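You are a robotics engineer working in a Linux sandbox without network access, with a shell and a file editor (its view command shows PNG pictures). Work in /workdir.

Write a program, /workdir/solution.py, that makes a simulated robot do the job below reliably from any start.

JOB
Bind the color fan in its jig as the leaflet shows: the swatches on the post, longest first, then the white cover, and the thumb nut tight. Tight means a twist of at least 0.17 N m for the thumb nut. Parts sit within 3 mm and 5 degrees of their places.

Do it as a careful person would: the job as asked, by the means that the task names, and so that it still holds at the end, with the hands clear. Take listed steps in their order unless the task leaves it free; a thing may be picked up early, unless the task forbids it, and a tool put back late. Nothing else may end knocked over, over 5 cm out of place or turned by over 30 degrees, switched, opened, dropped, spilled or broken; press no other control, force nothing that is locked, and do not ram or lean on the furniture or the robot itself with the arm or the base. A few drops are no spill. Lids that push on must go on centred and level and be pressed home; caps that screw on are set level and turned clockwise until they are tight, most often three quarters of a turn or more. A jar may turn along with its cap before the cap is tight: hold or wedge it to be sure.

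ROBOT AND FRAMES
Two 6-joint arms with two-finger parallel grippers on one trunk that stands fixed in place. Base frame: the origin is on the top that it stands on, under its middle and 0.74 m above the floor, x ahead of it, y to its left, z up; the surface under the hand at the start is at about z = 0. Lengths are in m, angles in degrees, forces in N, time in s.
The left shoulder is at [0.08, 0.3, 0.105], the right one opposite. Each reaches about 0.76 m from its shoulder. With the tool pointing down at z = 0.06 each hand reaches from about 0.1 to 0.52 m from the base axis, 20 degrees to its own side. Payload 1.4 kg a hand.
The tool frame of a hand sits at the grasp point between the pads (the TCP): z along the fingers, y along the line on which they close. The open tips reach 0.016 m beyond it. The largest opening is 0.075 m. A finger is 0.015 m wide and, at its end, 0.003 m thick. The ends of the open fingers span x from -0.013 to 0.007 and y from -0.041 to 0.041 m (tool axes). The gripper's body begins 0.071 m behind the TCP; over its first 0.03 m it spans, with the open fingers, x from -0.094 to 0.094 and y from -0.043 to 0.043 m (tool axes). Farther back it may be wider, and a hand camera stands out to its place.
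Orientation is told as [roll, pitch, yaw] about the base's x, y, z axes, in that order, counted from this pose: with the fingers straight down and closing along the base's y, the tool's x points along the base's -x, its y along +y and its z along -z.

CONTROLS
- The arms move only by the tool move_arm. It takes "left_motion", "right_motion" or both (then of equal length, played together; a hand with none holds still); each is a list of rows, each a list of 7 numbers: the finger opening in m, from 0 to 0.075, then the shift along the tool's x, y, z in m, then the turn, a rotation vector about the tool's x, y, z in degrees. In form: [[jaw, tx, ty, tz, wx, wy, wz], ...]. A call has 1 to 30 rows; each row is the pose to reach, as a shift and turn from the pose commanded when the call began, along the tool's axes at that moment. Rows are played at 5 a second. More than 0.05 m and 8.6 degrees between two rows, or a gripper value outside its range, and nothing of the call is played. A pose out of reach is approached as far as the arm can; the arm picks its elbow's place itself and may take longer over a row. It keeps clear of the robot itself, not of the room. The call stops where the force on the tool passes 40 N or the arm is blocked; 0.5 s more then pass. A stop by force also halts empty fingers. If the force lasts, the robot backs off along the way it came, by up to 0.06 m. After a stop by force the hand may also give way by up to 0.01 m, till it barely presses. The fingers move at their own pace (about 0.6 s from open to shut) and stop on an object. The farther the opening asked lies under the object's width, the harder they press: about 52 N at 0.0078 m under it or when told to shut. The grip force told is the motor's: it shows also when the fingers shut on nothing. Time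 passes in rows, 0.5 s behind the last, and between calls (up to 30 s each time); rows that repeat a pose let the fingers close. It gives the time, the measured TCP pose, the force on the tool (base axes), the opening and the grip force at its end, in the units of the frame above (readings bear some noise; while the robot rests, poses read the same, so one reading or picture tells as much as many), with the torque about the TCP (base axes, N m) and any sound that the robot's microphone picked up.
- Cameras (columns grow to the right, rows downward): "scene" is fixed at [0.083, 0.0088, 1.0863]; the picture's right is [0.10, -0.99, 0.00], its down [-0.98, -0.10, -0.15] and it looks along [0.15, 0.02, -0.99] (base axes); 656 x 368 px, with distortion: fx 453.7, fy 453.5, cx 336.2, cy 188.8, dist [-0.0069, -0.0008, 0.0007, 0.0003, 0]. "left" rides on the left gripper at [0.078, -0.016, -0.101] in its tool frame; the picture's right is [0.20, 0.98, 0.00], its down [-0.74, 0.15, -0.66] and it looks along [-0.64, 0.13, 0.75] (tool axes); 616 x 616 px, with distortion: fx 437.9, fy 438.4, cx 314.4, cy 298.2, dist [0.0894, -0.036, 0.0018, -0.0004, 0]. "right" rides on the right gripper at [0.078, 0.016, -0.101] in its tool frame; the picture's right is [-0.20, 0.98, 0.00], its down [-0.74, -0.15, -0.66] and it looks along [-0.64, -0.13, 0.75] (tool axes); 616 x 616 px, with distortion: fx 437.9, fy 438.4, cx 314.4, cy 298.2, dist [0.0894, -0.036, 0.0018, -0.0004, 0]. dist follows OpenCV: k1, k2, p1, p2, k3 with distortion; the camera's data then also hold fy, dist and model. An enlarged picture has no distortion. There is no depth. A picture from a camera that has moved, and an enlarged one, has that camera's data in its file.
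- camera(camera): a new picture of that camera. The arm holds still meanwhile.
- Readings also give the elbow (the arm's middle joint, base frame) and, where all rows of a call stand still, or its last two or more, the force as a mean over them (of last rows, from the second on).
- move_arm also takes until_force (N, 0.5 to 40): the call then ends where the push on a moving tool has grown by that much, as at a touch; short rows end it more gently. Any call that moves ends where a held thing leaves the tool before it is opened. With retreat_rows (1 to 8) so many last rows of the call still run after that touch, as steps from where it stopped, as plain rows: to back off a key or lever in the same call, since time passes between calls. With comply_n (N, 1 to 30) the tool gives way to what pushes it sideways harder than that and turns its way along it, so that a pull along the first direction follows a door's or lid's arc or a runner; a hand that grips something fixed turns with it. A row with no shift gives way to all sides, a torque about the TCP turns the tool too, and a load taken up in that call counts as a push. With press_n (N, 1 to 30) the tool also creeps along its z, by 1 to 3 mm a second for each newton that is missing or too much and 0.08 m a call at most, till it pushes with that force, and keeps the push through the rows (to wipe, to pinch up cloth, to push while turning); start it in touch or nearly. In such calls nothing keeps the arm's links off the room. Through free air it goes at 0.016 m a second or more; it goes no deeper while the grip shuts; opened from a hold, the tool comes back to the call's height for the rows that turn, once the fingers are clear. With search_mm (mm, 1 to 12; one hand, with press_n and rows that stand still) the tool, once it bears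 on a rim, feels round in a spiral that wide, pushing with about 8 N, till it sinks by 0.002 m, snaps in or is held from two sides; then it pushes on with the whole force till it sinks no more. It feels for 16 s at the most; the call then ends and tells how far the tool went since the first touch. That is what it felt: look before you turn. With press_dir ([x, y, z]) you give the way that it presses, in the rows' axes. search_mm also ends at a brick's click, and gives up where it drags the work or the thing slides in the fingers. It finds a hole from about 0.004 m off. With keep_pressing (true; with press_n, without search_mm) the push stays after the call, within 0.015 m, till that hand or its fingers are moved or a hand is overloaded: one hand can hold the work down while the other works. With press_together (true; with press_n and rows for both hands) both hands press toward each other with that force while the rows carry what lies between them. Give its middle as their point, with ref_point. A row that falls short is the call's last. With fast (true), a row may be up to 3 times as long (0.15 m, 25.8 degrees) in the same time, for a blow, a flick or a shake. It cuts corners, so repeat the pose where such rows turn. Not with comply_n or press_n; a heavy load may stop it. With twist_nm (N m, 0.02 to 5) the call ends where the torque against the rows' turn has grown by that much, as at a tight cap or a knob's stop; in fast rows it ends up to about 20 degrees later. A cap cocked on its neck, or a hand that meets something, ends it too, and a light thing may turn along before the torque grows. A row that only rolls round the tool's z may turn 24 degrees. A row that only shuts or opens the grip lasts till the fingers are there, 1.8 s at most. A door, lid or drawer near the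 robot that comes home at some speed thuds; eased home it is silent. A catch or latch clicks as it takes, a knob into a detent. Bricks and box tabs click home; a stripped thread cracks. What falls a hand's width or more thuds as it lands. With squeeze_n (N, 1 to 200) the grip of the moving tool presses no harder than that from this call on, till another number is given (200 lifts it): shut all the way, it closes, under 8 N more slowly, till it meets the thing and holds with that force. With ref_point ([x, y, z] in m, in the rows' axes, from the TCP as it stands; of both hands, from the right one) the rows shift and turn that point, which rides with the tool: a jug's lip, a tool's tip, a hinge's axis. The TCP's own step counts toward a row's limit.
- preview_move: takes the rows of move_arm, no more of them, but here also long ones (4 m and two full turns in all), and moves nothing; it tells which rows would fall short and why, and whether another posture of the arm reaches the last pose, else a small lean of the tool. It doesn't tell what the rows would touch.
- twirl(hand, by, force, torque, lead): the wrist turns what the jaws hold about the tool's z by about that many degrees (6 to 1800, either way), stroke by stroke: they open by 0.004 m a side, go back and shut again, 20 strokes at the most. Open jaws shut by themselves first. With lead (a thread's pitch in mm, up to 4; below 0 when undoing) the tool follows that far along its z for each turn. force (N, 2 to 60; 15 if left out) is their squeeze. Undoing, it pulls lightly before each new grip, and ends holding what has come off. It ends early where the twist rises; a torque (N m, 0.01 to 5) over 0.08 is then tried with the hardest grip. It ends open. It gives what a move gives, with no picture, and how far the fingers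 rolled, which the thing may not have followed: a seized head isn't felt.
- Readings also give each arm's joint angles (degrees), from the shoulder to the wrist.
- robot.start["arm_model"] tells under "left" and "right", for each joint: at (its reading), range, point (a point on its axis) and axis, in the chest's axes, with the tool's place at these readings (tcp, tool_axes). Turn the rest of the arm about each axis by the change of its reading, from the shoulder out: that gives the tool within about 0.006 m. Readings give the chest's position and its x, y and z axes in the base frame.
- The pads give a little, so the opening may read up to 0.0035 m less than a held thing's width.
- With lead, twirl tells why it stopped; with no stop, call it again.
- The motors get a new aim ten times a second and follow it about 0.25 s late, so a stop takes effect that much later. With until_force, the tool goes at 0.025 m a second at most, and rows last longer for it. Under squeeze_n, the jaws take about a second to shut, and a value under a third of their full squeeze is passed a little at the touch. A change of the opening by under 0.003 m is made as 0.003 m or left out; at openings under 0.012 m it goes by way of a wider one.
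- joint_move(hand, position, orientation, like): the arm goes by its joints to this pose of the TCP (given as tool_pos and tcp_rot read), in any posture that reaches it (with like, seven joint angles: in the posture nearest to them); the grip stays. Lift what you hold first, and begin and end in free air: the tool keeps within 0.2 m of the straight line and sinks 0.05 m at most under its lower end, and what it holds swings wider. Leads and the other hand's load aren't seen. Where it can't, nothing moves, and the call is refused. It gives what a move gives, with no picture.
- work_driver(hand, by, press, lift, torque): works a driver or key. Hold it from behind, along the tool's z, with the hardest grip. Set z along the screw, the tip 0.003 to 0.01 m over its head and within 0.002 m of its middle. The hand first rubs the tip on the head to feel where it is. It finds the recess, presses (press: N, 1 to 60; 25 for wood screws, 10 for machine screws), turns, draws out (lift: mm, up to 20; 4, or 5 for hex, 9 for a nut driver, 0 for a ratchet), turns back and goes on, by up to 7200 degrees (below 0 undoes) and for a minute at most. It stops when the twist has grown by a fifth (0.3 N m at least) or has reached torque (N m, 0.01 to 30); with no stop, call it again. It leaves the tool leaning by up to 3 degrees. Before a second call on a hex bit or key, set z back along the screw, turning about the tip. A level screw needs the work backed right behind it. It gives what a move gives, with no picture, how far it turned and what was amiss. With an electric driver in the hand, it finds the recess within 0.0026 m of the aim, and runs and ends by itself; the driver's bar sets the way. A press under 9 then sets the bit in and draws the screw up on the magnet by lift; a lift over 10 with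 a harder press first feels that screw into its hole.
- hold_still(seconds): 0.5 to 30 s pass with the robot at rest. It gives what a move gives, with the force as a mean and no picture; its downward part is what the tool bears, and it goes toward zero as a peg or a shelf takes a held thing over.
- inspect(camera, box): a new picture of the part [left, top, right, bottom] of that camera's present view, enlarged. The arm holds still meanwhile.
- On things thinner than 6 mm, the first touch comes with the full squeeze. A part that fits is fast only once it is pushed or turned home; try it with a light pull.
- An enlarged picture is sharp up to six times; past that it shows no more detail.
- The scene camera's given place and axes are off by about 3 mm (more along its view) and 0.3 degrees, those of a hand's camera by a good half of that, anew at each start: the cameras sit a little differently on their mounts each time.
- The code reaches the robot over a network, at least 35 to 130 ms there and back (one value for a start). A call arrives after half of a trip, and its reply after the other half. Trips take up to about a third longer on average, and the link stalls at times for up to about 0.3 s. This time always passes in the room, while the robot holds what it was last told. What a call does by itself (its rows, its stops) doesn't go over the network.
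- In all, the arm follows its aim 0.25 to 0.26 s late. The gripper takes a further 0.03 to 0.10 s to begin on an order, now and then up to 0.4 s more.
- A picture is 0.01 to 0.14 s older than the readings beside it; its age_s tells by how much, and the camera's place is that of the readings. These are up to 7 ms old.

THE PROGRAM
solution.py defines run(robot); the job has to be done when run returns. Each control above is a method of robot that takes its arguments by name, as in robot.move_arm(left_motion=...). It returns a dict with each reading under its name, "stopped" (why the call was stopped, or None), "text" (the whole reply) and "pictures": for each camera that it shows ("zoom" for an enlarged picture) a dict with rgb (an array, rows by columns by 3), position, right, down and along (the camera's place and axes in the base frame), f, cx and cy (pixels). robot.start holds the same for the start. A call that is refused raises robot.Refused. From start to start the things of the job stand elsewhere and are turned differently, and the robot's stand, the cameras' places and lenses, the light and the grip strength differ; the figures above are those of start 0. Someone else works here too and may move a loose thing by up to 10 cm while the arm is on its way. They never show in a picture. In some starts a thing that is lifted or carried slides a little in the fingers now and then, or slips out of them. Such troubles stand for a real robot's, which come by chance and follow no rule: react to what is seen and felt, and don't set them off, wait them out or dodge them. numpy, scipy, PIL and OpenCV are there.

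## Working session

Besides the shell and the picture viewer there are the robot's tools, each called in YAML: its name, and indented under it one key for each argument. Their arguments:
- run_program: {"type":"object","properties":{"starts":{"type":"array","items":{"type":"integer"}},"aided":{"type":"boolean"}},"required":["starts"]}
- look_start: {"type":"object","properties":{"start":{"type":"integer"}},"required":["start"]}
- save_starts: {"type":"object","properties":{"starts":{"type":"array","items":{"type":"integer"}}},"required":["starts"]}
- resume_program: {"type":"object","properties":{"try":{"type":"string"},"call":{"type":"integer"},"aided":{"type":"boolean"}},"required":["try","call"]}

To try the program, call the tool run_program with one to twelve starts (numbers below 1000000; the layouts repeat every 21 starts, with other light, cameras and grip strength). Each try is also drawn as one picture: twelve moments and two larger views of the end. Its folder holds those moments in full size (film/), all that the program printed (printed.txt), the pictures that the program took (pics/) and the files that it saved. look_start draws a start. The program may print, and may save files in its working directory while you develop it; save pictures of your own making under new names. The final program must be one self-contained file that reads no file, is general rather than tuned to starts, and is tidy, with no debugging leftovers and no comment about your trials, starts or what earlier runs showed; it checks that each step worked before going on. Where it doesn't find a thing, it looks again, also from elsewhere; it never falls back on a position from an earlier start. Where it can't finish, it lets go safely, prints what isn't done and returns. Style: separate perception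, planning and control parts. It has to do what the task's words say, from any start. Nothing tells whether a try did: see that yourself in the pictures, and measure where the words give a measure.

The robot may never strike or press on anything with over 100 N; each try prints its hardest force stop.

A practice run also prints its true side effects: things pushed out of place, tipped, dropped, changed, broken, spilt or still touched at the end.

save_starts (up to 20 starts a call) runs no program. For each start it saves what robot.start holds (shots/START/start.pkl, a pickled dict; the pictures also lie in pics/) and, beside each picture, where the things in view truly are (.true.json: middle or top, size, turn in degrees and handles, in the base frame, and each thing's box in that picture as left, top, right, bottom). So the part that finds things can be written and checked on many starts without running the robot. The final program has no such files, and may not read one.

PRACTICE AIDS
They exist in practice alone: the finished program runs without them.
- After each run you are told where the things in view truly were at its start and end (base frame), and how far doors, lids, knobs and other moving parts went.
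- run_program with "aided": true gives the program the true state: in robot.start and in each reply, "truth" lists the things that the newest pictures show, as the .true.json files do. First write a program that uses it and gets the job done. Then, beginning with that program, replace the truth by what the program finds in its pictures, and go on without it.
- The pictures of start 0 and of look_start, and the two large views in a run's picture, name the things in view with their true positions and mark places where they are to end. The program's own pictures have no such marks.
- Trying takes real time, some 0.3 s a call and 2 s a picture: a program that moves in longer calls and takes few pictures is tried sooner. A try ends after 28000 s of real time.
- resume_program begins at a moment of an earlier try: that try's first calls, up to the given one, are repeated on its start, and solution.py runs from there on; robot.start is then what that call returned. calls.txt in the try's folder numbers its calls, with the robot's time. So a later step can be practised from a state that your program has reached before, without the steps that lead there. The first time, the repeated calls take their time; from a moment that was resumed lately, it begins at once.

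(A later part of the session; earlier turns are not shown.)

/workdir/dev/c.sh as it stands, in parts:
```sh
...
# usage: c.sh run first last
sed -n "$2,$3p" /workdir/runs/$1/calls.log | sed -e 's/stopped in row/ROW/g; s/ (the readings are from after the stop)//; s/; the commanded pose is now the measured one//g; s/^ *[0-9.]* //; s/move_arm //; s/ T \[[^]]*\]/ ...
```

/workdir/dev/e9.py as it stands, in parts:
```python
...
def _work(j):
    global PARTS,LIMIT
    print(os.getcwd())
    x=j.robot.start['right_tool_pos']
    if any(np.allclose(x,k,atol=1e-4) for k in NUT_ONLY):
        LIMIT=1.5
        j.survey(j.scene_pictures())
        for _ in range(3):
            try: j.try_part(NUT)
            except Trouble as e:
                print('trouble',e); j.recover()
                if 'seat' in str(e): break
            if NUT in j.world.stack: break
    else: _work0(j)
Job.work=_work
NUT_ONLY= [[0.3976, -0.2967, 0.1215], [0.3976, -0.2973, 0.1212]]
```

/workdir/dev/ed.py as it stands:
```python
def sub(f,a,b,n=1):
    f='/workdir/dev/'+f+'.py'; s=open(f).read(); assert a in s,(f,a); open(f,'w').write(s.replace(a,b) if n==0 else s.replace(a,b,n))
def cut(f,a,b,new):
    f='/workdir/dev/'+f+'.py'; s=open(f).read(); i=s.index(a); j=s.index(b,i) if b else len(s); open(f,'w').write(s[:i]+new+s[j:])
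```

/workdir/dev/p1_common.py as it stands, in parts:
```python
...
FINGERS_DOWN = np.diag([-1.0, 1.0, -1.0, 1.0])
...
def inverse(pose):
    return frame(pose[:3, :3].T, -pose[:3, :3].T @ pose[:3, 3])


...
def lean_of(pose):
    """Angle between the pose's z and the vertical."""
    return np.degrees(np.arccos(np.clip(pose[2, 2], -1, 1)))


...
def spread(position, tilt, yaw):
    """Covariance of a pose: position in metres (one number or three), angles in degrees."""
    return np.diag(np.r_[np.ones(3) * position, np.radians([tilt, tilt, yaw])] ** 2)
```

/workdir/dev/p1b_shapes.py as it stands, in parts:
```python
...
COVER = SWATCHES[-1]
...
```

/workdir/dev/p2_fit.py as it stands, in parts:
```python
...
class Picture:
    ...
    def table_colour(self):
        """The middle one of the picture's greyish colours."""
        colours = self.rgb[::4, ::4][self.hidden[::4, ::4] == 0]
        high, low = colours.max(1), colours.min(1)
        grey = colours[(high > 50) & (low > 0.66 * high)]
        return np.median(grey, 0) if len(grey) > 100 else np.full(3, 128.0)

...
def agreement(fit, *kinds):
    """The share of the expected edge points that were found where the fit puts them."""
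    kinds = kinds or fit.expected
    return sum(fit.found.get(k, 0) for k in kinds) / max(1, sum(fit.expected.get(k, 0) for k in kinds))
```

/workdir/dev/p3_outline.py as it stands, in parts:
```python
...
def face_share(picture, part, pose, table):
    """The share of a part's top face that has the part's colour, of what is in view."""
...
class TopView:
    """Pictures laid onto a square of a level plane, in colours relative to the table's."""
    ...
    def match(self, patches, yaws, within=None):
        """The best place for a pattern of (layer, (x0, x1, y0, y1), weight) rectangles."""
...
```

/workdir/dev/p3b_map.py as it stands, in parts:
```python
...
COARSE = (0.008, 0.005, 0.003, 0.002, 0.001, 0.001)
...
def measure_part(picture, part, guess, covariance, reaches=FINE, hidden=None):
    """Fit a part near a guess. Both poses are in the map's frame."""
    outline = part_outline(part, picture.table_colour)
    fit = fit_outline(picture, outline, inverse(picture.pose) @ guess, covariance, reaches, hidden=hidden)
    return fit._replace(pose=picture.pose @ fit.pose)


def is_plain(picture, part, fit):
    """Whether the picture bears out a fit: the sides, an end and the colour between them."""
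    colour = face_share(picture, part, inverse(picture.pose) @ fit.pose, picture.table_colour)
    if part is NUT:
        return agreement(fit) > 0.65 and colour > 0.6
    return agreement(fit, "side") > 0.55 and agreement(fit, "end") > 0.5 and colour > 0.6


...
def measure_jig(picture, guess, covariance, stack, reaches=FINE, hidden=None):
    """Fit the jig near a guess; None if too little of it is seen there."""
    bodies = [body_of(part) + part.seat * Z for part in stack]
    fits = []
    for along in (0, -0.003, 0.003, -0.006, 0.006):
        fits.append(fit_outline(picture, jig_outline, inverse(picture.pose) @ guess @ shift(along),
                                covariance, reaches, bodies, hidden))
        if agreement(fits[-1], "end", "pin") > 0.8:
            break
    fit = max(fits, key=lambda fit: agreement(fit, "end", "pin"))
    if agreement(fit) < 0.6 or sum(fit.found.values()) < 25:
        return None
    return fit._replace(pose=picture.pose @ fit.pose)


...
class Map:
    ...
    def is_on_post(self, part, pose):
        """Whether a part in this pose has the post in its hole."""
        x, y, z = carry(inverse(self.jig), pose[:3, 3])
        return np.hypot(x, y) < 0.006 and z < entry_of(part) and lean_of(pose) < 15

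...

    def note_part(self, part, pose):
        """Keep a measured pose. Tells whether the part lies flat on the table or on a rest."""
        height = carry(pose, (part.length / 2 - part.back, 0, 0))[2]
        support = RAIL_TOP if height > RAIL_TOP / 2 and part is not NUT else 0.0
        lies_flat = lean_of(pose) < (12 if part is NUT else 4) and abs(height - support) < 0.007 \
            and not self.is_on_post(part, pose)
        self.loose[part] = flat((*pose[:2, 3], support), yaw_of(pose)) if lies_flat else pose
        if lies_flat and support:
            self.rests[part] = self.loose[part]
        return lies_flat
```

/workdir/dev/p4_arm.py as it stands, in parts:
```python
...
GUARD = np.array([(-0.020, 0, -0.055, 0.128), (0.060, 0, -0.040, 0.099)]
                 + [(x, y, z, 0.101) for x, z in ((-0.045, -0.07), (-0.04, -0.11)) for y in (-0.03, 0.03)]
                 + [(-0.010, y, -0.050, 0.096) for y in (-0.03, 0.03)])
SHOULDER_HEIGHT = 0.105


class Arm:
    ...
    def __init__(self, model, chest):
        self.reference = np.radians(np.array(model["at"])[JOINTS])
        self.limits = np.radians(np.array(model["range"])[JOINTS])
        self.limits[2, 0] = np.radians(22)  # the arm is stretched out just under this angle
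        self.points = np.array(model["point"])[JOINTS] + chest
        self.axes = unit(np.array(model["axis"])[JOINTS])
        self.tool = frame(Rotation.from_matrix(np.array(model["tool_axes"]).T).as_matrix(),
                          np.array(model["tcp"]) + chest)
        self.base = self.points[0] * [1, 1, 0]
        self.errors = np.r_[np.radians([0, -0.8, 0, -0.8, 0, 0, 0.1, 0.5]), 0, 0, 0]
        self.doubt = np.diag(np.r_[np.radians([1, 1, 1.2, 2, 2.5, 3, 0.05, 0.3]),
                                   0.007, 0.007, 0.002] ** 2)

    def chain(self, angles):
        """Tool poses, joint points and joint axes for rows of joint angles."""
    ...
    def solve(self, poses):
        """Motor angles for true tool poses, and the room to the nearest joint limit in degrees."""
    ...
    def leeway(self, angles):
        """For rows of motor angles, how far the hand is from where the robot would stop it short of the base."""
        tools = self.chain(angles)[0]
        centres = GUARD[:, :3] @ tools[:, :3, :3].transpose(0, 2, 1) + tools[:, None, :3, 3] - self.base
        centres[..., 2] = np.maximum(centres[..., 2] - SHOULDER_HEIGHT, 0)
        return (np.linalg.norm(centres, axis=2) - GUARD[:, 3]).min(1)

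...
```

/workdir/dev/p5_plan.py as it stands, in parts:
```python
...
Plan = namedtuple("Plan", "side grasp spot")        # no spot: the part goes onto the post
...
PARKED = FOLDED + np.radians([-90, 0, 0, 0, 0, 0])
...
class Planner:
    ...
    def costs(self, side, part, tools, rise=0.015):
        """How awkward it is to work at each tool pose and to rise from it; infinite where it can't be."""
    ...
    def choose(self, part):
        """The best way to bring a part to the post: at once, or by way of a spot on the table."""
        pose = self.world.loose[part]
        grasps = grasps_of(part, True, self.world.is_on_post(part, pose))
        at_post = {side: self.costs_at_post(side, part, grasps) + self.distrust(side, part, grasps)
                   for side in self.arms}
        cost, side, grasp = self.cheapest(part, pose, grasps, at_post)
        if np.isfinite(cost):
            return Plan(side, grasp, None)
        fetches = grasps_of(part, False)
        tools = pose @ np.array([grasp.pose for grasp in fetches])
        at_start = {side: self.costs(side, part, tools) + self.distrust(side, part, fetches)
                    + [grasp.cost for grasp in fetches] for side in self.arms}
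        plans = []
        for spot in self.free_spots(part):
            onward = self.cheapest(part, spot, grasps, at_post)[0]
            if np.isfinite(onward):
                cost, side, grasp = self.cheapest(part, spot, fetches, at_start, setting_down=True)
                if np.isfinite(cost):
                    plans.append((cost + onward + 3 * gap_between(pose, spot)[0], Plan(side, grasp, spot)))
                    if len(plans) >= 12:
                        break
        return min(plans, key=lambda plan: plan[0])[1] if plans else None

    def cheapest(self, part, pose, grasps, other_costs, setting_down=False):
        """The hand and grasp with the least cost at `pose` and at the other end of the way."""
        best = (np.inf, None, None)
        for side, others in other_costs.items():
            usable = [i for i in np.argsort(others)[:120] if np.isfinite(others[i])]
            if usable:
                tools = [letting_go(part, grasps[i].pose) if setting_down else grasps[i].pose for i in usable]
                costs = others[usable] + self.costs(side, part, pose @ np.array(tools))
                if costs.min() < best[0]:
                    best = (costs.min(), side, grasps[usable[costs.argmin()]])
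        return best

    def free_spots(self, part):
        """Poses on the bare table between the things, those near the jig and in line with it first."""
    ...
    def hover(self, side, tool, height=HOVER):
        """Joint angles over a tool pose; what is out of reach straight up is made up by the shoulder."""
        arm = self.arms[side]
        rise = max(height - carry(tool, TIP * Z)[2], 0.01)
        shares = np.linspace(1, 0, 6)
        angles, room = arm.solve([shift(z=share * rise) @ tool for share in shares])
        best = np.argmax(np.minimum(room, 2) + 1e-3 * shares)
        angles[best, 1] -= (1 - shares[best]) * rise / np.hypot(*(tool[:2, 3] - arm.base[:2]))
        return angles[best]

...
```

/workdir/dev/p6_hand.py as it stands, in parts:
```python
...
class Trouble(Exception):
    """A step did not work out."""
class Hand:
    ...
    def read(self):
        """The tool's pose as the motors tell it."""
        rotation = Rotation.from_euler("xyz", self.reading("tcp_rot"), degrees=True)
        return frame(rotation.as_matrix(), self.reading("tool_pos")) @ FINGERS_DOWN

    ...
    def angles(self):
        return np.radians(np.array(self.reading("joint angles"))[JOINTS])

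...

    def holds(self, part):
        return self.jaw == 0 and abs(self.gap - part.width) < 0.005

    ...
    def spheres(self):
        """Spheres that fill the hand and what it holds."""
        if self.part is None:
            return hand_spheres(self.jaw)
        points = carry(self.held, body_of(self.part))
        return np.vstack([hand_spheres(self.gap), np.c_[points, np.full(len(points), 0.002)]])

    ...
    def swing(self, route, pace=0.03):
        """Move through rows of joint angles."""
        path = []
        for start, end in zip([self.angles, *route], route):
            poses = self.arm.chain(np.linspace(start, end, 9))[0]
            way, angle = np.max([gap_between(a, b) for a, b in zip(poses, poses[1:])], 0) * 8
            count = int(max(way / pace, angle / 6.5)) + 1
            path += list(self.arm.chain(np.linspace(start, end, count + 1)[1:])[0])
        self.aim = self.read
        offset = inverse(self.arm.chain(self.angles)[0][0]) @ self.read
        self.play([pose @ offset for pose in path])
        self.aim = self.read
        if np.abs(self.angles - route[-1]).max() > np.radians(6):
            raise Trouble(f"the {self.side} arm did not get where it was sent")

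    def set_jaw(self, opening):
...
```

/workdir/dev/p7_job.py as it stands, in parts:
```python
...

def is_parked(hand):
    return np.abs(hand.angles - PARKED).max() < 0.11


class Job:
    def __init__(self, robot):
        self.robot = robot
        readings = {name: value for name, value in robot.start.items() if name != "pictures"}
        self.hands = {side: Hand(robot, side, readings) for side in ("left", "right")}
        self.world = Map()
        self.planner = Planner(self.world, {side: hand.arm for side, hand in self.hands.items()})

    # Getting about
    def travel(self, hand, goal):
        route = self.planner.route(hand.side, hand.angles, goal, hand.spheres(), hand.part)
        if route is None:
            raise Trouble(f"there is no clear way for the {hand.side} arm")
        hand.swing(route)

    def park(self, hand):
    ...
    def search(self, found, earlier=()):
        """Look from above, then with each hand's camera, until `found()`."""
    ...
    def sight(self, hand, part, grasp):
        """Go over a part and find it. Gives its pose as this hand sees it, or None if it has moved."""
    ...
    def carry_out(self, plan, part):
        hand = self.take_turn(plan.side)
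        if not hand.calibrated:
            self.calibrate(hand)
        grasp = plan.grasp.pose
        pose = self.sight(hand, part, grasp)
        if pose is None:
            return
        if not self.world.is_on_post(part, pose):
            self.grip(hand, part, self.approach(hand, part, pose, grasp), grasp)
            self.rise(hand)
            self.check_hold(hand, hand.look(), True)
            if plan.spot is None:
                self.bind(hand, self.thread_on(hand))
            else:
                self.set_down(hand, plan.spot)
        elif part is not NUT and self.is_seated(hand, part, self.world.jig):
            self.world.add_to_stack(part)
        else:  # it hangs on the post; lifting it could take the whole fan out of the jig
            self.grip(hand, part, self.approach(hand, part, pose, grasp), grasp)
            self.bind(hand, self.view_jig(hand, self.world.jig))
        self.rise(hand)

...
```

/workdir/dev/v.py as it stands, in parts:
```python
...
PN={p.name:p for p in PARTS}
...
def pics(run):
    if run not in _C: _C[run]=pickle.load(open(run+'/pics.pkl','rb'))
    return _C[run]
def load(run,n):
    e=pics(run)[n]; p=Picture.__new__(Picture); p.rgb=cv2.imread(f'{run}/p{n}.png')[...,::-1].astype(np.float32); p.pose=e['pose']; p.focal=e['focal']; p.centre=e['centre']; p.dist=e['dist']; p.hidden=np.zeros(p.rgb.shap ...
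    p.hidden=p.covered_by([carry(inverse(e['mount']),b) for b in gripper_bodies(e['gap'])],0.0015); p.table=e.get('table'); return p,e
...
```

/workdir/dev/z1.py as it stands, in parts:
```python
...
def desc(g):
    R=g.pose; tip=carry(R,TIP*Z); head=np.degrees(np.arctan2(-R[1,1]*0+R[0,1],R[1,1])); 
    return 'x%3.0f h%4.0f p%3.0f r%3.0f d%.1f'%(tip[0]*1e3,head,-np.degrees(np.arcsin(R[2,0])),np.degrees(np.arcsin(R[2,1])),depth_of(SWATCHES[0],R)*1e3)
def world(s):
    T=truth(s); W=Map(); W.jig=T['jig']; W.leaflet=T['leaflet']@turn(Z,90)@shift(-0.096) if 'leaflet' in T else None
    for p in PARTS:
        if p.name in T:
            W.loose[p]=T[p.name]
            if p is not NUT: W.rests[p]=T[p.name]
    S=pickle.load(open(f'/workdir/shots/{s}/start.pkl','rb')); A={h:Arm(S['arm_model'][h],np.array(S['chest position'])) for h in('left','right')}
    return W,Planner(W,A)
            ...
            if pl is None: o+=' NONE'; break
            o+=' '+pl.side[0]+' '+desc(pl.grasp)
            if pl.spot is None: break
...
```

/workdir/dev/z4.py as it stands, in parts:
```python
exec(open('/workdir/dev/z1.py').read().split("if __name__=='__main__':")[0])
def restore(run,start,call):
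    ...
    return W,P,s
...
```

```bash
cd /workdir; cat dev/p3_outline.py
```

```text
# --------------------------------------------------------------------------------------
# Perception: colours and outlines of the things
# --------------------------------------------------------------------------------------

# Hue, its tolerance and the range of saturation, with the table's colour counted as grey.
TINTS = {"red": (0, 11, 0.42, 1.1), "orange": (20, 8, 0.60, 1.1), "yellow": (45, 9, 0.50, 1.1),
         "green": (129, 35, 0.25, 1.1), "blue": (227, 30, 0.35, 1.1),
         "brass": (39, 10, 0.50, 1.1), "wood": (30, 11, 0.27, 0.62)}


def ramp(values, middle, width):
    return np.clip(0.5 + (values - middle) / width, 0, 1)


def hsv_of(colours):
    rows = np.ascontiguousarray(colours, np.float32).reshape(-1, 1, 3)
    return np.moveaxis(cv2.cvtColor(rows, cv2.COLOR_RGB2HSV).reshape(colours.shape), -1, 0)


def evidence(name, colours, darkest=0.2):
    """From 0 to 1, how well colours (relative to the table's) suit a named one."""
    hue, saturation, value = hsv_of(colours)
    if name == "white":  # brighter than the table, and less green
        rosy = np.minimum(colours[..., 0], colours[..., 2]) / np.maximum(colours[..., 1], 0.01) - 1
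        return ramp(value + 3 * np.clip(rosy, -0.02, 0.04), 1.2, 0.16) * ramp(-saturation, -0.22, 0.1)
    if name == "black":
        return ramp(-value, -0.65, 0.2) * ramp(-saturation, -0.35, 0.1)
    middle, tolerance, least, most = TINTS[name]
    return ramp(-np.abs(wrap(hue - middle)), -tolerance, 0.5 * tolerance) * ramp(value, darkest, 0.1) \
        * ramp(saturation, least, 0.12) * ramp(-saturation, -most, 0.12)


def woodiness(colours):
    return (colours[..., 0] - colours[..., 2]) / 100


def greyness(colours):
    return 3 * colours.min(-1) / (colours.max(-1) + 5) + colours.min(-1) / 100


def darkness(colours):
    return -2 * np.log(colours.mean(-1) + 5)


def contrast(colours):
    """The measure that best parts the two sides of the edge near the middle of each row."""
    middle = colours.shape[1] // 2
    change = colours[:, middle - 9:middle - 3].mean(1) - colours[:, middle + 4:middle + 10].mean(1)
    size = np.linalg.norm(change, axis=1, keepdims=True)
    return np.einsum("ijk,ik->ij", colours, unit(change) / np.maximum(size, 35.0))


def fingertip_outline(gap):
    """The edges of the two fingertips that the hand's own camera sees, in the tool's frame."""
    edges = []
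    for side in (-1, 1):
        for out, *ends in [(1, (0.0055, 0.0032, 0.014), (0.0062, 0.0048, 0.002)),
                           (-1, (0.004, 0, TIP), (-0.004, 0, TIP)),
                           (-1, (-0.0066, 0, 0.0145), (-0.0195, 0, 0.0))]:
            start, end = (np.array(ends) + gap / 2 * Y) * [1, side, 1]
            edges.append(line_edges("finger", start, end, out * side * Y, darkness, 0.0012))
    return lambda eye, reach: edges


def jig_outline(eye, reach):
    """The edges of the jig's wood: round the plate, the pocket and the screws; and the pins' tops."""
    def sides(xs, y):
        return [(np.array([xs[0], -y, 0]), np.array([xs[0], y, 0]), -X),
                (np.array([xs[1], -y, 0]), np.array([xs[1], y, 0]), X),
                (np.array([xs[0], y, 0]), np.array([xs[1], y, 0]), Y),
                (np.array([xs[0], -y, 0]), np.array([xs[1], -y, 0]), -Y)]

    edges = []
    for start, end, out in sides(PLATE_X, PLATE_Y):
        height = PLATE_BEVEL if (eye - start) @ out > 0 else PLATE_TOP - PLATE_BEVEL
        ray = unit(np.array([(eye - start) @ out, eye[2] - height]))
        offset = height * Z + PLATE_BEVEL * ((ray[1] - 1) * out - ray[0] * Z)
        edges.append(line_edges("end" if out[0] else "side", start + offset, end + offset, out,
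                                woodiness, 0.002 if out[0] else 0.003))
    for start, end, out in sides(POCKET_X, POCKET_Y):
        edges.append(line_edges("pocket", start + POCKET_TOP * Z, end + POCKET_TOP * Z, -out,
                                woodiness, 0.002 if out[0] else 0.004))
    if reach < 0.004:
        edges += [ring_edges("end", at, 0.004, woodiness, inward=True) for at in SCREWS]
    if reach < 0.0015:
        edges += [ring_edges("pin", pin + PIN_TOP * Z, PIN_TOP_RADIUS, contrast) for pin in PINS]
    elif reach < 0.004:
        edges += [ring_edges("pin", pin + PIN_TOP * Z, PIN_TOP_RADIUS, greyness) for pin in PINS]
    return edges


def leaflet_outline(table):
    """The foot and the lower halves of the sides of the leaflet's board."""
    def paper(colours):
        return evidence("white", colours / table)

    half, (x, z) = LEAFLET_WIDTH / 2, np.multiply(LEAFLET_TOP, 0.6)
    edges = [line_edges("foot", (0, -half, 0), (0, half, 0), -X, paper, 0.008)]
    edges += [line_edges("side", (0, side * half, 0), (x, side * half, z), side * Y, paper, 0.005)
              for side in (-1, 1)]
    return lambda eye, reach: edges


def part_outline(part, table):
    """A part's silhouette, found by its colour; from close by also its top face and its hole."""
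    def tint(colours):
        if part.colour == "white":
            return 3 * np.log(colours.min(-1) + 10)
        return evidence(part.colour, colours / table, 0.1)

    points, outward = rim_of(part)
    along = np.cross(Z, outward)
    ends = np.abs(outward[:, 0]) > 0.5
    bottom, top = points + part.foot * Z, points + part.height * Z

    def outline(eye, reach):
        facing = np.sum(unit(eye - bottom) * outward, 1)
        fine = reach < 0.0015
        rim = Edges("side", np.where(facing[:, None] > 0, bottom, top), along, outward,
                    contrast if fine else tint)
        edges = [some_edges(rim, ~ends), some_edges(rim, ends)._replace(name="end")]
        if fine:
            brink = Edges("brink", top, along, outward, contrast)
            edges += [some_edges(brink, facing * (part.height - part.foot) > 0.002),
                      ring_edges("hole", part.height * Z, HOLE_RADIUS, contrast, True, 24)]
        return edges
    return outline


def face_share(picture, part, pose, table):
    """The share of a part's top face that has the part's colour, of what is in view."""
    points, outward = rim_of(part)
    inner = carry(pose, points - 0.004 * outward + part.height * Z)
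    pixels = picture.pixels(inner)
    seen = picture.shows(pixels) & (inner[:, 2] > 0.02)
    if seen.sum() < 8:
        return 0.0
    colours = picture.colours(pixels[seen]) / table
    if part.colour == "white":
        _, saturation, value = hsv_of(colours)
        return np.mean((saturation < 0.25) & (value > 0.5))
    return evidence(part.colour, colours, 0.1).mean()


# --------------------------------------------------------------------------------------
# Perception: finding things from above
# --------------------------------------------------------------------------------------

class TopView:
    """Pictures laid onto a square of a level plane, in colours relative to the table's."""

    def __init__(self, pictures, tables, centre, reach, pitch):
        self.pitch, self.height = pitch, centre[2]
        self.corner = np.array(centre[:2]) - reach
        steps = np.arange(0, 2 * reach, pitch)
        grid = np.dstack([*np.meshgrid(steps, steps), 0 * np.add.outer(steps, steps)])
        grid += [*self.corner, self.height]
        self.colours = np.ones(grid.shape, np.float32)
        self.seen = np.zeros(grid.shape[:2], bool)
        for picture, table in zip(pictures, tables):
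            points = carry(inverse(picture.pose), grid)
            pixels = picture.pixels(points)
            fresh = picture.shows(pixels) & (points[..., 2] > 0.02) & ~self.seen
            self.colours[fresh] = picture.colours(pixels)[fresh] / table
            self.seen |= fresh

    def cells(self, points):
        return (np.asarray(points)[..., :2] - self.corner) / self.pitch

    def sample(self, layer, points):
        cells = self.cells(points).astype(np.float32).reshape(-1, points.shape[-2], 2)
        found = cv2.remap(layer.astype(np.float32), cells, None, cv2.INTER_LINEAR)
        return found.reshape(points.shape[:-1])

    def ignore(self, points):
        """Count the convex area round these points as not seen."""
        mask = np.ones(self.seen.shape, np.uint8)
        cv2.fillConvexPoly(mask, cv2.convexHull(np.rint(self.cells(points)).astype(np.int32)), 0)
        self.seen &= mask > 0

    def layer(self, name):
        """The evidence for a colour; white is told against the brightness round about."""
        colours = self.colours
        if name == "white":
            _, saturation, value = hsv_of(colours)
            grey = np.where(self.seen & (saturation < 0.2), value, 1.0)
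            light = cv2.medianBlur(np.clip(100 * grey, 30, 255).astype(np.uint8),
                                   int(0.045 / self.pitch) * 2 + 1)
            colours = colours * (100 / light)[..., None]
        return evidence(name, colours) * self.seen

    def match(self, patches, yaws, within=None):
        """The best place for a pattern of (layer, (x0, x1, y0, y1), weight) rectangles."""
        size = int(max(np.hypot(max(-x0, x1), max(-y0, y1)) for _, (x0, x1, y0, y1), _ in patches)
                   / self.pitch) + 2
        top, left, bottom, right = within or (0, 0, *self.seen.shape)
        x, y = np.meshgrid(*[np.arange(-size, size + 1) * self.pitch] * 2)
        layers = {id(layer): np.pad(layer.astype(np.float32), size)[top:bottom + 2 * size, left:right + 2 * size]
                  for layer, _, _ in patches}
        best = (-np.inf, None)
        for yaw in yaws:
            cos, sin = np.cos(np.radians(yaw)), np.sin(np.radians(yaw))
            u, v = cos * x + sin * y, cos * y - sin * x
            kernels = dict.fromkeys(layers, 0)
            for layer, (x0, x1, y0, y1), weight in patches:
                inside = ramp(np.minimum(u - x0, x1 - u), 0, self.pitch) \
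                    * ramp(np.minimum(v - y0, y1 - v), 0, self.pitch)
                kernels[id(layer)] = kernels[id(layer)] + weight * inside * self.pitch ** 2
            score = sum(cv2.matchTemplate(layers[k], kernels[k].astype(np.float32), cv2.TM_CCORR)
                        for k in layers)
            row, column = np.unravel_index(score.argmax(), score.shape)
            if score[row, column] > best[0]:
                place = self.corner + self.pitch * np.array([left + column, top + row])
                best = (float(score[row, column]), flat((*place, 0), yaw))
        return best

    def blobs(self, layer, area, margin):
        """Windows round the largest patches of a layer, each with the direction of its length."""
        solid = cv2.morphologyEx((layer > 0.5).astype(np.uint8), cv2.MORPH_OPEN, np.ones((3, 3)))
        _, labels, stats, _ = cv2.connectedComponentsWithStats(solid)
        margin = int(margin / self.pitch)
        for label in 1 + np.argsort(-stats[1:, 4])[:6]:
            left, top, width, height, count = stats[label]
            if count * self.pitch ** 2 > area:
                yield (max(top - margin, 0), max(left - margin, 0),
                       min(top + height + margin, len(layer)), min(left + width + margin, len(layer)))


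def best_of(matches, least):
    score, pose = max(matches, key=lambda match: match[0], default=(-np.inf, None))
    return (score, pose) if score > least else (0.0, None)


def match_anywhere(view, patches, window):
    """Match a pattern that looks the same from both ends, first roughly and then finely."""
    yaw = yaw_of(view.match(patches, np.arange(0, 180, 9), window)[1])
    return view.match(patches, yaw + np.arange(-6, 7, 1.0), window)


def find_part(view, part):
    """A score and the level pose of a part whose top lies about in the view's plane."""
    layer = view.layer(part.colour)
    fits = (2 * layer - 1) * view.seen
    x, y = part.length / 2, part.width / 2
    area = part.length * part.width
    if part is NUT:
        core, gap, band = 0.0095, 0.018, 0.026
        patches = [(fits, (-core, core, -core, core), 1 / (2 * core) ** 2),
                   (layer, (-band, band, -band, band), -0.5 / (band ** 2 - gap ** 2)),
                   (layer, (-gap, gap, -gap, gap), 0.5 / (band ** 2 - gap ** 2))]
        matches = [view.match(patches, [0], w) for w in view.blobs(layer, 0.25 * area, 0.01)]
    else:
        patches = [(fits, (-x, x, -y, y), 1 / area),
                   (layer, (-x - 0.012, x + 0.012, -y - 0.012, y + 0.012), -1 / area),
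                   (layer, (-x - 0.002, x + 0.002, -y - 0.002, y + 0.002), 1 / area)]
        matches = [match_anywhere(view, patches, w) for w in view.blobs(layer, 0.15 * area, 0.04)]
    score, middle = best_of(matches, 0.3)
    if middle is None:
        return 0.0, None
    poses = [middle @ turn(Z, yaw) @ shift(part.back - x, 0, view.height - part.height)
             for yaw in (0, 180)]
    return score, max(poses, key=lambda pose: hole_score(view, layer, pose))


def hole_score(view, layer, pose):
    """How much a spot near the pose's origin looks like a hole; 0.3 where it is not seen."""
    centres = carry(pose, box_corners(np.arange(-0.004, 0.0041, 0.001), (-0.002, 0, 0.002), (0,)))
    if view.sample(view.seen, centres).min() < 0.5:
        return 0.3
    shade = layer * ramp(hsv_of(view.colours)[2] / np.median(
        view.sample(hsv_of(view.colours)[2], centres[:, None] + circle(0.008))), 0.7, 0.4)
    ring = view.sample(shade, centres[:, None] + circle(0.007))
    core = view.sample(shade, centres[:, None] + circle(0.0015, 6))
    return (np.percentile(ring, 15, axis=1) - core.mean(1)).max()


def find_jig(view):
    """The jig's pose, from a view at the height of its pocket; None if it is not seen."""
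    wood, black = view.layer("wood"), view.layer("black")
    fits = (2 * wood - 1) * view.seen
    x, y = np.ptp(PLATE_X) / 2, PLATE_Y
    pocket = np.array([-1, 1, 0, 0]) * np.ptp(POCKET_X) / 2 + np.array([0, 0, -1, 1]) * POCKET_Y
    area = 4 * x * y
    patches = [(fits, (-x, x, -y, y), 1 / area), (fits, pocket, -1 / area), (black, pocket, 1 / area),
               (wood, (-x - 0.02, x + 0.02, -y - 0.02, y + 0.02), -1 / area),
               (wood, (-x - 0.006, x + 0.006, -y - 0.006, y + 0.006), 1 / area)]
    _, middle = best_of([match_anywhere(view, patches, w) for w in view.blobs(wood, 0.1 * area, 0.03)], 0.3)
    if middle is None:
        return None
    poses = [middle @ turn(Z, yaw) @ shift(-np.mean(PLATE_X)) for yaw in (0, 180)]
    return max(poses, key=lambda pose: post_score(view, pose))


def post_score(view, jig):
    """How much the back cover's black is broken round the place of the post."""
    points = carry(jig, box_corners(np.arange(-0.011, 0.021, 0.001), np.arange(-0.012, 0.0121, 0.001), (0,)))
    if view.sample(view.seen, points).mean() < 0.9:
        return 0.1
    value = view.sample(hsv_of(view.colours)[2], points)
    return np.ptp(np.percentile(value, [1, 99])) / np.median(value) - 0.2


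def find_leaflet(view):
    """The leaflet's pose, from a view of the table; None if its foot is not seen."""
    white = evidence("white", view.colours) * view.seen
    paper = (2 * np.maximum(white, ramp(hsv_of(view.colours)[1], 0.3, 0.1) * 0.8) - 1) * view.seen
    half = LEAFLET_WIDTH / 2
    patches = [(paper, (0, 0.02, -half, half), 0.4), (paper, (0.02, 0.15, -half, half), 0.3),
               (paper, (-0.02, 0, -half, half), -0.3), (white, (-0.10, -0.02, -half, half), -1.0),
               (white, (0, 0.02, half, half + 0.03), -0.06), (white, (0, 0.02, -half - 0.03, -half), -0.06)]
    patches = [(layer, (x0, x1, y0, y1), weight / (x1 - x0) / (y1 - y0))
               for layer, (x0, x1, y0, y1), weight in patches]
    matches = [view.match(patches, [yaw]) for yaw in np.arange(-80, 81, 2.0)]
    facing = [(score, pose) for score, pose in matches if unit(pose[:3, 3]) @ pose[:3, 0] > 0.3]
    return best_of(facing, 0.4)[1]
```

```bash
cd /workdir; cat > /tmp/a.py <<'E'
import sys; sys.argv=['']
exec(open('/workdir/dev/v.py').read().split("if __name__")[0])
rows=[]
for run in sorted(glob.glob('/workdir/runs/022*')):
    for n,e in enumerate(pics(run)):
        f=dict(e['fits']); f.pop('jig',None)
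        if not f or e['region']: continue
        p,e=load(run,n); name,pose=list(f.items())[-1]; part=PN[name]
        c=face_share(p,part,inverse(p.pose)@pose,p.table_colour)
        if c<0.8: rows.append((round(float(c),2),run[-7:],n,name.split()[0],p.table_colour.round().tolist(),round(lean_of(e['read']@FINGERS_DOWN))))
for r in sorted(rows)[:40]: print(*r)
E
python /tmp/a.py
```

```text
0.55 start11 28 orange [136.0, 131.0, 114.0] 41
0.7 start11 27 orange [142.0, 137.0, 118.0] 42
```

```bash
cd /workdir; for r in runs/0*/calls.log; do grep -H -n -B2 "held thing left" $r | sed -e 's/runs.//; s/calls.log//; s/ T \[[^]]*\]//; s/ F \[[^]]*\]//; s/ q \[[^]]*\]//; s/move_arm//' | cut -c1-170; done; for s in 2 4 5 6 8 9 11 12 15 16; do echo $s $(grep -c "^ held" runs/022_start$s/log.txt) dabs $(grep -c dabbed runs/022_start$s/log.txt) wr $(grep -c wriggled runs/022_start$s/log.txt) plans $(grep -c PLAN runs/022_start$s/log.txt); done
```

```text
022_start11/-78- 1.4 78 camera {'camera': 'right'}
022_start11/-79- 6.6 79 84.9  r 3x jaw 0 [0.0, 0.0, 0.0] [0.0, 0.0, 0.0]  -> [282.9, 16.4, 29.1] [1.9, 1.3, 111.1] 33.1 59.3  
022_start11/:80: 7.1 80 86.6  r 4x jaw 0 [1.3, 0.1, -14.3] [0.0, 0.0, -0.2]  -> [283.7, 15.3, 39.8] [2.3, 1.7, 111.1] 0.0 42.1 stopped in row 4 (right hand): the held thi
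--
022_start11/-228- 6.9 228 279.7  r 3x jaw 0 [0.0, 0.0, 0.0] [0.0, 0.0, 0.0]  -> [393.5, -301.3, 15.2] [-2.7, -7.4, -43.6] 32.8 58.7  
022_start11/-229- 9.1 229 281.3  r 5x jaw 0 [-4.6, -1.1, -18.3] [-0.5, -0.2, 0.1]  -> [393.0, -301.9, 28.2] [-2.9, -7.0, -43.6] 32.8 58.7  
022_start11/:230:11.3 230 283.9  r 7x jaw 0 [-7.4, -3.2, -59.3] [-0.0, -0.0, -0.0]  -> [392.6, -302.2, 88.0] [-2.8, -7.0, -43.6] 0.0 45.3 stopped in row 7 (right hand): t
022_start2/-25- 7.0 25 31.2  r 3x jaw 0 [0.0, 0.0, 0.0] [0.0, 0.0, 0.0]  -> [243.7, -287.0, 25.2] [0.6, 0.6, 72.5] 33.0 57.3  
022_start2/-26- 7.7 26 32.6  r 4x jaw 0 [0.6, -0.8, -14.2] [0.2, -0.2, 0.1]  -> [244.1, -287.3, 37.5] [0.9, 0.7, 72.6] 33.0 56.7  
022_start2/:27: 9.1 27 34.8  r 6x jaw 0 [0.7, 0.7, -50.2] [-0.0, 0.0, 0.0]  -> [243.2, -288.1, 86.7] [0.4, 0.5, 72.6] 0.0 38.4 stopped in row 6 (right hand): the held thi
022_start5/-69- 5.7 69 82.2  r 3x jaw 0 [0.0, 0.0, 0.0] [0.0, 0.0, 0.0]  -> [157.2, 112.4, 30.8] [3.4, 0.0, -16.1] 32.8 60.7  
022_start5/-70- 6.2 70 83.5  r 4x jaw 0 [1.4, -0.1, -12.0] [0.6, -0.0, -0.1]  -> [156.6, 111.9, 43.6] [3.0, 0.1, -16.0] 32.8 60.1  
022_start5/:71: 5.2 71 85.2  r 5x jaw 0 [0.6, 1.9, -46.7] [0.0, 0.1, -0.1]  -> [156.8, 113.5, 71.2] [2.8, 0.1, -16.1] 0.0 42.5 stopped in row 4 (right hand): the held thi
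2 9 dabs 14 wr 10 plans 10
4 8 dabs 12 wr 6 plans 9
5 3 dabs 6 wr 3 plans 7
6 8 dabs 3 wr 1 plans 7
8 9 dabs 5 wr 2 plans 9
9 8 dabs 5 wr 3 plans 12
11 9 dabs 13 wr 9 plans 14
12 8 dabs 6 wr 1 plans 9
15 7 dabs 8 wr 8 plans 7
16 7 dabs 8 wr 4 plans 8
```

```bash
cd /workdir; cat > /tmp/a.py <<'E'
exec(open('/workdir/dev/ed.py').read())
sub('p4_arm',"        self.limits[2, 0] = np.radians(22)  # the arm is stretched out just under this angle\n","        self.limits[2, 0] = np.radians(STRETCHED)\n")
sub('p4_arm',"SHOULDER_HEIGHT = 0.105\n","SHOULDER_HEIGHT = 0.105\nSTRETCHED = 30  # with the elbow straighter than this, the joints' friction reads as a large force on the tool\n")
sub('p5_plan','''            crowding = 250 * np.clip(berths - gaps, 0, None).sum(1) \\
                + np.clip(3 - room[reached] / 4, 0, None) + 200 * np.clip(0.018 - leeway[reached], 0, None)
            costs[reached] = np.where(gaps.min(1) > -0.001, crowding, np.inf)
''','''            elbow = np.degrees(angles[reached, 2])
            strains = [3 - room[reached] / 4, 200 * (0.018 - leeway[reached]), (48 - elbow) / 3, (elbow - 132) / 4]
            total = 250 * np.clip(berths - gaps, 0, None).sum(1) + np.clip(strains, 0, None).sum(0)
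            costs[reached] = np.where(gaps.min(1) > -0.001, total, np.inf)
''')
sub('p5_plan','''        best = np.argmax(np.minimum(room, 2) + 1e-3 * shares)
''','''        room = np.minimum(room, (np.degrees(angles[:, 2]) - STRETCHED) / 6)
        best = np.argmax(np.minimum(room, 2) + 1e-3 * shares)
''')
sub('p5_plan','''        cost, side, grasp = self.cheapest(part, pose, grasps, at_post)
        if np.isfinite(cost):
            return Plan(side, grasp, None)
''','''        cost, side, grasp = self.cheapest(part, pose, grasps, at_post)
        plans = [(cost, Plan(side, grasp, None))] if np.isfinite(cost) else []
        if plans and (cost < 7 or self.world.is_on_post(part, pose)):
            return plans[0][1]
''')
sub('p5_plan','''        plans = []
        for spot in self.free_spots(part):''','''        for spot in self.free_spots(part):''')
sub('p5_plan','''    def cheapest(self, part''','''    def cost_of_taking(self, part, plan):
        return self.costs(plan.side, part, [self.world.loose[part] @ plan.grasp.pose])[0]

    def cheapest(self, part''')
sub('p7_job','''        pose = self.sight(hand, part, grasp)
        if pose is None:
            return
''','''        cost = self.planner.cost_of_taking(part, plan)
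        pose = self.sight(hand, part, grasp)
        if pose is None or self.planner.cost_of_taking(part, plan) > cost + 2:
            return  # plan anew
''')
sub('p7_job','''        route = self.planner.route(hand.side, hand.angles, goal, hand.spheres(), hand.part)
        if route is None:
            raise Trouble(f"there is no clear way for the {hand.side} arm")
        hand.swing(route)
''','''        for _ in range(3):
            route = self.planner.route(hand.side, hand.angles, goal, hand.spheres(), hand.part)
            if route is None:
                raise Trouble(f"there is no clear way for the {hand.side} arm")
            hand.swing(route)
            if hand.is_at(goal):
                return
        raise Trouble(f"the {hand.side} arm does not get where it is sent")
''')
sub('p6_hand','''        if np.abs(self.angles - route[-1]).max() > np.radians(6):
            raise Trouble(f"the {self.side} arm did not get where it was sent")
''','')
sub('p6_hand','''    def holds(self, part):''','''    def is_at(self, angles):
        return np.abs(self.angles - angles).max() < np.radians(6)

    def holds(self, part):''')
cut('p7_job','def is_parked(hand):','class Job:','')
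sub('p7_job','is_parked(hand)','hand.is_at(PARKED)',0)
sub('p3b_map','''    return agreement(fit, "side") > 0.55 and agreement(fit, "end") > 0.5 and colour > 0.6''','''    return agreement(fit, "side") > 0.55 and max(agreement(fit, "end"), agreement(fit, "hole")) > 0.5 and colour > 0.4''')
sub('p3b_map','the sides, an end and the colour between them','the sides, an end or the hole, and the colour')
cut('p3b_map','        fits = []\n        for height in (last','    def note_part','''
        def guesses():
            yield last
            for height in (last[2, 3], 0.0, 0.014, 0.028, 0.042):
                view = TopView([picture], [picture.table_colour], (*centre[:2], height + part.height), 0.18, 0.0012)
                yield self.match(view, part)[1]

        fits = []
        for pose in guesses():
            if pose is not None:
                fit = measure_part(picture, part, pose, spread(0.008, 8, 4), COARSE)
                if is_plain(picture, part, fit):
                    fits.append(fit)
                    if agreement(fit) > 0.9 and agreement(fit, "hole") > 0.5:
                        break
        return max(fits, key=lambda fit: agreement(fit) - lean_of(fit.pose) / 200, default=None)

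''')
E
python /tmp/a.py; python - <<'E'
s=open('/workdir/dev/z1.py').read()
s=s.replace("o+=' '+pl.side[0]+' '+desc(pl.grasp)","o+=' '+pl.side[0]+' '+desc(pl.grasp); el=np.degrees(P.arms[pl.side].solve([W.loose[p]@pl.grasp.pose])[0][0,2]); o+=' E%.0f'%el if el<50 or el>132 else ''")
open('/workdir/dev/z1.py','w').write(s)
E
(python dev/z1.py 0 1 2 3 4 5 6 7 8 9 > /tmp/z1a.txt &  python dev/z1.py 10 11 12 13 14 15 16 17 18 19 > /tmp/z1b.txt; wait); cat /tmp/z1a.txt /tmp/z1b.txt | sed 's/  */ /g; s/h-180/H/g; s/h 0//g; s/p -0/p0/g; s/p 0/p0/g; s/x /x/g; s/p /p/g'
```

```text
 0 | r x20 H p0 | l x15  p10 | r x40 H p10 | r x35 H p0 | r x35 H p10 | r x35 H p0 d-0.0 | r x0 h 60 p0 d-3.9 2s
 1 | r x20 H p0 | l x15  p10 | l x10  p10 | r x35 H p0 | l x25  p10 | r x25 H p10 d-0.0 E139 | r x0 h 120 p0 d-3.9 1s
 2 | r x0 H p0 E135 | l x15  p10 | r x40 H p40 | r x35 H p0 | l x25  p10 E132 | r x-10 H p-35 -> (0.29 0.06 0) l x15  p10 d-0.0 | r x0 h 80 p0 d-3.9 9s
 3 | r x20 H p0 | l x15  p10 | r x40 H p40 | r x35 H p0 | r x50 H p10 | r x35 H p0 d-0.0 | r x0 h 70 p0 d-3.9 E134 1s
 4 | r x20 H p0 | r x50 H p20 | l x40  p0 | r x35 H p0 | r x40 H p20 | r x20 H p10 d-0.0 E140 | r x0 h-110 p0 d-3.9 E139 2s
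 5 | r x15  p10 | r x10  p0 | r x40 H p10 | r x55 H p-40 E40 -> (0.26 -0.15 -45) r x35 H p0 d-0.0 | r x35 H p0 | r x20  p0 d-0.0 | r x0 h 120 p45 r 10 d-1.0 E46 -> (0.32 -0.21 -140) r x0 h -50 p0 d-3.9 6s
 6 | r x10 H p10 | l x10  p10 | r x50 H p10 | r x35 H p0 | r x35 H p10 | r x40  p-20 d-0.0 | r x0 h -80 p0 d-3.9 E132 1s
 7 | r x20 H p0 | l x15  p10 | l x5  p10 E134 | r x35 H p0 | l x25  p10 | r x35 H p0 d-0.0 | r x0  p0 d-3.9 2s
 8 | r x25 H p-10 E137 | l x10  p10 | r x40 H p10 | r x35 H p0 | r x40 H p20 E49 | r x50  p-20 d-0.0 E142 | r x0 h -50 p0 d-3.9 4s
 9 | r x15  p0 | r x50 H p0 | r x55  p-20 E132 -> (0.23 -0.12 -45) r x35 H p0 d-0.0 | r x0  p20 | r x35 H p0 | r x20  p0 d-0.0 | r x0  p0 d-3.9 6s
10 | r x20 H p0 | l x10  p10 | l x5  p10 | r x35 H p0 | r x35 H p20 | r x35 H p0 d-0.0 | r x0 h 120 p0 d-3.9 2s
11 | r x10  p30 E49 | r x10 H p-10 | r x45 H p-20 | r x0 h -9 p40 r 11 d5.7 -> (0.50 -0.12 -45) r x15  p10 d-0.0 | r x35 H p-20 | r x20  p20 d-0.0 | r x0  p0 d-3.9 3s
12 | r x20 H p10 E141 | l x15  p10 | r x50 H p10 | r x35 H p0 | r x35 H p10 | r x40  p-20 E133 -> (0.38 -0.15 -89) r x35 H p0 d-0.0 | l x0 h-110 p0 d-3.9 6s
13 | r x20 H p0 | l x15  p10 | r x45 H p30 | r x35 H p0 | l x25  p10 | r x35 H p0 d-0.0 E134 | r x0 h -20 p0 d-3.9 1s
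14 | r x20 H p0 | l x15  p10 | l x10  p10 | r x35 H p0 | l x25  p10 | r x35 H p0 d-0.0 | r x0 h -10 p0 d-3.9 E144 1s
15 | r x20 H p10 E137 | l x10  p10 | r x40 H p10 | r x35 H p0 | r x35 H p10 | r x40  p-20 d-0.0 | r x0 h 170 p0 d-3.9 2s
16 | r x20 H p10 E135 | l x15  p10 | l x10  p10 | r x35 H p0 | l x25  p10 | r x40  p-20 d-0.0 | r x0 h -80 p0 d-3.9 1s
17 | r x20 H p0 | l x15  p10 | l x40  p10 | r x35 H p0 | l x25  p10 | r x35 H p0 d-0.0 E139 | r x0  p0 d-3.9 1s
18 | r x15  p30 | r x10  p0 | r x40  p0 E141 | r x5  p40 E48 -> (0.41 -0.30 -45) r x15  p0 d-0.0 | r x25  p0 | r x10  p30 d-0.0 E49 | r x0  p0 d-3.9 4s
19 | r x20 H p-10 E132 | l x10  p10 | r x35 H p30 | r x0 H p-10 | r x35 H p10 | r x40  p-20 d-0.0 | r x0 h -60 p0 d-3.9 2s
```

```bash
cd /workdir; cat dev/e10.py | head -40; python - <<'E'
import re,glob
for f in sorted(glob.glob('/workdir/runs/02[02]*/calls.log')):
    best=None; n=0
    for l in open(f):
        m=re.search(r' q (\[[^]]*\])',l)
        if m:
            q=eval(m.group(1))
            if best is None or q[2]>best[2]: best=q
            if "robot's body" in l or 'itself' in l: n+=1
    print(f[14:26],best,n)
E
grep -A12 "does not get to the white" runs/022_start8/log.txt | grep -E "PLAN|follow|held" | cut -c1-120; ls runs/021_start2
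```

```text
def _work(j):
    h=j.hands['right']; R=j.robot.r; rng=np.random.default_rng(0); out=[]
    h.swing([np.radians([20,0,110,70,90,0])]); C=h.read
    cover=flat((0.1728,-0.2792,0.012),-111); zero=np.zeros(11); h.arm.errors=zero
    cands=[(cover@grasp_pose(x,hd,p,r,0),0.05,(x,hd,p,r)) for hd in(0,180) for p in(-40,-30,-20,-10,0,10,20,30,40) for r in(-14,0,14) for x in(-0.01,0.0,0.02)]
    for k in range(500):
        b=rng.uniform(-0.3,1.3); d=rng.uniform(0.07,0.16)
        cands.append((flat((0.08+d*np.cos(b),-0.3+d*np.sin(b),rng.choice([0.004,0.012,0.012,0.04,0.08])),np.degrees(b)+rng.uniform(-110,110))@grasp_pose(0,180,rng.uniform(-30,40),rng.choice([-14,0,0,14]),0),rng.choice([0.034,0.05]),None))
    for T,jaw,tag in cands:
        a,room=h.arm.solve([T])
        if room[0]<1: continue
        path=h.arm.chain(np.linspace(h.angles,a[0],7)[1:])[0]; rows=[]
        for P in path: s=to_step(inverse(C)@P); rows.append([float(jaw),*s[:3].tolist(),*np.degrees(s[3:]).tolist()])
        try: t=R.preview_move(right_motion=rows)['text']
        except R.Refused as e: t='REFUSED '+str(e)
        out.append((T,jaw,tag,a[0],t))
    pickle.dump(out,open('prev.pkl','wb')); print(len(out))
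Job.work=_work
020_start0/c [49.5, -12.4, 136.6, 45.3, 82.4, -30.4] 0
020_start19/ [50.8, -21.6, 143.0, 49.1, 85.3, -42.1] 0
020_start2/c [-90.2, -12.3, 112.5, 77.8, 90.0, -0.2] 0
020_start3/c [-55.8, -8.1, 137.3, 54.5, 91.0, -52.4] 0
020_start4/c [55.2, -13.9, 141.4, 53.8, 87.8, 53.3] 0
022_start11/ [8.0, -4.6, 141.4, 9.1, 112.6, 48.0] 0
022_start12/ [11.7, -14.5, 140.9, 56.1, 91.5, -89.2] 0
022_start15/ [-7.1, -12.2, 139.2, 54.4, 90.4, -93.8] 0
022_start16/ [-21.9, -25.5, 146.7, 59.6, 92.0, -102.4] 0
022_start2/c [42.3, -24.7, 145.6, 52.6, 82.9, -50.6] 0
022_start4/c [-11.1, -17.0, 141.9, 56.4, 89.8, -100.4] 0
022_start5/c [68.1, -13.7, 137.7, 41.6, 105.3, 49.5] 0
022_start6/c [-18.9, -24.6, 148.2, 52.3, 102.2, -107.2] 0
022_start8/c [37.7, -0.3, 141.5, 63.7, 107.8, -35.3] 6
022_start9/c [54.1, 4.1, 135.1, 32.6, 61.7, 105.2] 0
#198 PLAN white cover right x-10 h-180 p-30 r0 d2.5 (230 -180 0.0 y-90.0 l0.0)
 follow (170 -317 13.0 y-108.2 l0.1) tips [-10.3   0.6  22.2] p68 1.00 en 21/21 ho 24/24 si 80/80
 follow (170 -318 12.7 y-108.3 l0.2) tips [-10.3   1.    8. ] p69 1.00 en 21/21 ho 24/24 si 74/74
 follow (169 -318 12.5 y-108.4 l0.3) tips [-9.8  0.3  0.9] p70 1.00 en 21/21 ho 24/24 si 71/71
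 held [  7.61   0.05  21.18 depth 2.2 p72 0.97 en 14/16 ho 24/24 si 29/29
#219 PLAN white cover right x35 h-180 p-0 r0 d-0.0 
 follow (231 -180 0.0 y-90.1 l0.7) tips [35.1  0.8 22.4] p74 0.98 en 39/42 ho 24/24 si 96/96
 follow (230 -179 0.1 y-90.1 l1.0) tips [35.4 -0.1  8.8] p75 0.97 en 37/42 ho 24/24 si 96/96
 follow (230 -179 -0.3 y-90.0 l1.1) tips [34.8  0.2  1. ] p76 0.96 en 36/42 ho 24/24 si 96/96
 follow (230 -179 -0.2 y-90.0 l1.2) tips [34.8  0.2  1.2] p77 0.96 en 36/42 ho 24/24 si 96/96
calls.log
calls.txt
film
film.png
log.txt
pics
pics.pkl
prev.pkl
printed.txt
solution.py
states.pkl
```

```bash
cd /workdir; cat > /tmp/a.py <<'E'
exec(open('/workdir/dev/z4.py').read())
W,P,s=restore('022_start8',8,179); A=P.arms['right']
for q in ([-70.5,-12.4,140.6,67.4,79.3,31.3],[-70.4,-12.2,140.7,67.0,79.3,31.4],[-70.3,-12.9,139.5,68.9,79.3,31.5]):
    q=np.radians(q); T,pts,ax=A.chain(q); print(A.leeway(q)*1e3, (pts[0]-A.base).round(3).tolist())
    c=GUARD[:,:3]@T[0,:3,:3].T+T[0,:3,3]-A.base; print(c.round(3).tolist())
pl=P.choose(COVER); print(desc(pl.grasp),pl.spot)
D=pickle.load(open('/workdir/runs/021_start2/prev.pkl','rb')); W,P2=world(2); B=P2.arms['right']
import re
for T,jaw,tag,a,t in D:
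    bad='short' in t or 'meet' in t
    lw=B.leeway(a)[0]*1e3
    if bad and lw>2 and 'row 6' in t: 
        m=re.search(r'row 6[^;]*; short by ([0-9.]+)',t); print(np.degrees(a).round().tolist(),'lw %.0f'%lw,m and m.group(1),re.search(r'row 6: ([^;]*)',t).group(1)[:40] if 'row 6:' in t else t[:100])
E
python /tmp/a.py
```

```text
[-3.7211] [[0.0, 0.0, 0.064], [0.007, -0.019, 0.105], [-0.012, 0.035, 0.363], [0.064, -0.182, 0.259], [0.07, -0.199, 0.177], [0.061, -0.152, 0.154]]
[[0.073, -0.106, 0.09], [0.091, -0.028, 0.101], [0.037, -0.127, 0.095], [0.095, -0.141, 0.096], [0.034, -0.135, 0.135], [0.093, -0.149, 0.136], [0.046, -0.089, 0.088], [0.104, -0.102, 0.089]]
[-3.1662] [[0.0, 0.0, 0.064], [0.007, -0.019, 0.105], [-0.012, 0.034, 0.363], [0.065, -0.182, 0.258], [0.071, -0.199, 0.176], [0.061, -0.152, 0.153]]
[[0.073, -0.107, 0.089], [0.092, -0.028, 0.1], [0.037, -0.128, 0.094], [0.096, -0.141, 0.095], [0.035, -0.135, 0.134], [0.093, -0.149, 0.135], [0.046, -0.089, 0.087], [0.105, -0.103, 0.088]]
[-2.8272] [[0.0, 0.0, 0.064], [0.007, -0.019, 0.105], [-0.013, 0.037, 0.363], [0.065, -0.182, 0.265], [0.071, -0.199, 0.183], [0.062, -0.153, 0.16]]
[[0.073, -0.107, 0.096], [0.092, -0.028, 0.107], [0.037, -0.128, 0.101], [0.096, -0.142, 0.102], [0.035, -0.135, 0.141], [0.093, -0.149, 0.142], [0.047, -0.089, 0.094], [0.105, -0.103, 0.094]]
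x 45 h   0 p-20 r  0 d-0.0 None
[-1.0, -22.0, 145.0, 65.0, 67.0, -74.0] lw 4 0.005 the arm would meet the robot's body
[48.0, -27.0, 152.0, 52.0, 103.0, -102.0] lw 14 0.005 the arm would meet the robot's body
[96.0, -23.0, 149.0, 60.0, 128.0, 100.0] lw 14 0.014 the arm would meet the robot's body
[70.0, -20.0, 154.0, 52.0, 114.0, -75.0] lw 7 0.01 the arm would meet the robot's body
[52.0, -13.0, 141.0, 68.0, 94.0, 112.0] lw 16 0.007 the arm would meet the robot's body
[58.0, -17.0, 150.0, 54.0, 113.0, -74.0] lw 18 0.003 the arm would meet the robot's body
[106.0, -5.0, 144.0, 52.0, 116.0, -38.0] lw 37 0.018 the arm would meet the robot's body
[69.0, -28.0, 147.0, 60.0, 86.0, -85.0] lw 12 0.014 the arm would meet the robot's body
[75.0, -23.0, 149.0, 64.0, 124.0, 107.0] lw 6 0.007 the arm would meet the robot's body
[52.0, -31.0, 148.0, 63.0, 117.0, 93.0] lw 3 0.008 the arm would meet the robot's body
[82.0, -4.0, 142.0, 62.0, 108.0, -39.0] lw 13 0.009 the arm would meet the robot's body
[59.0, -37.0, 147.0, 69.0, 127.0, 108.0] lw 3 0.002 the arm would meet the robot's body
```

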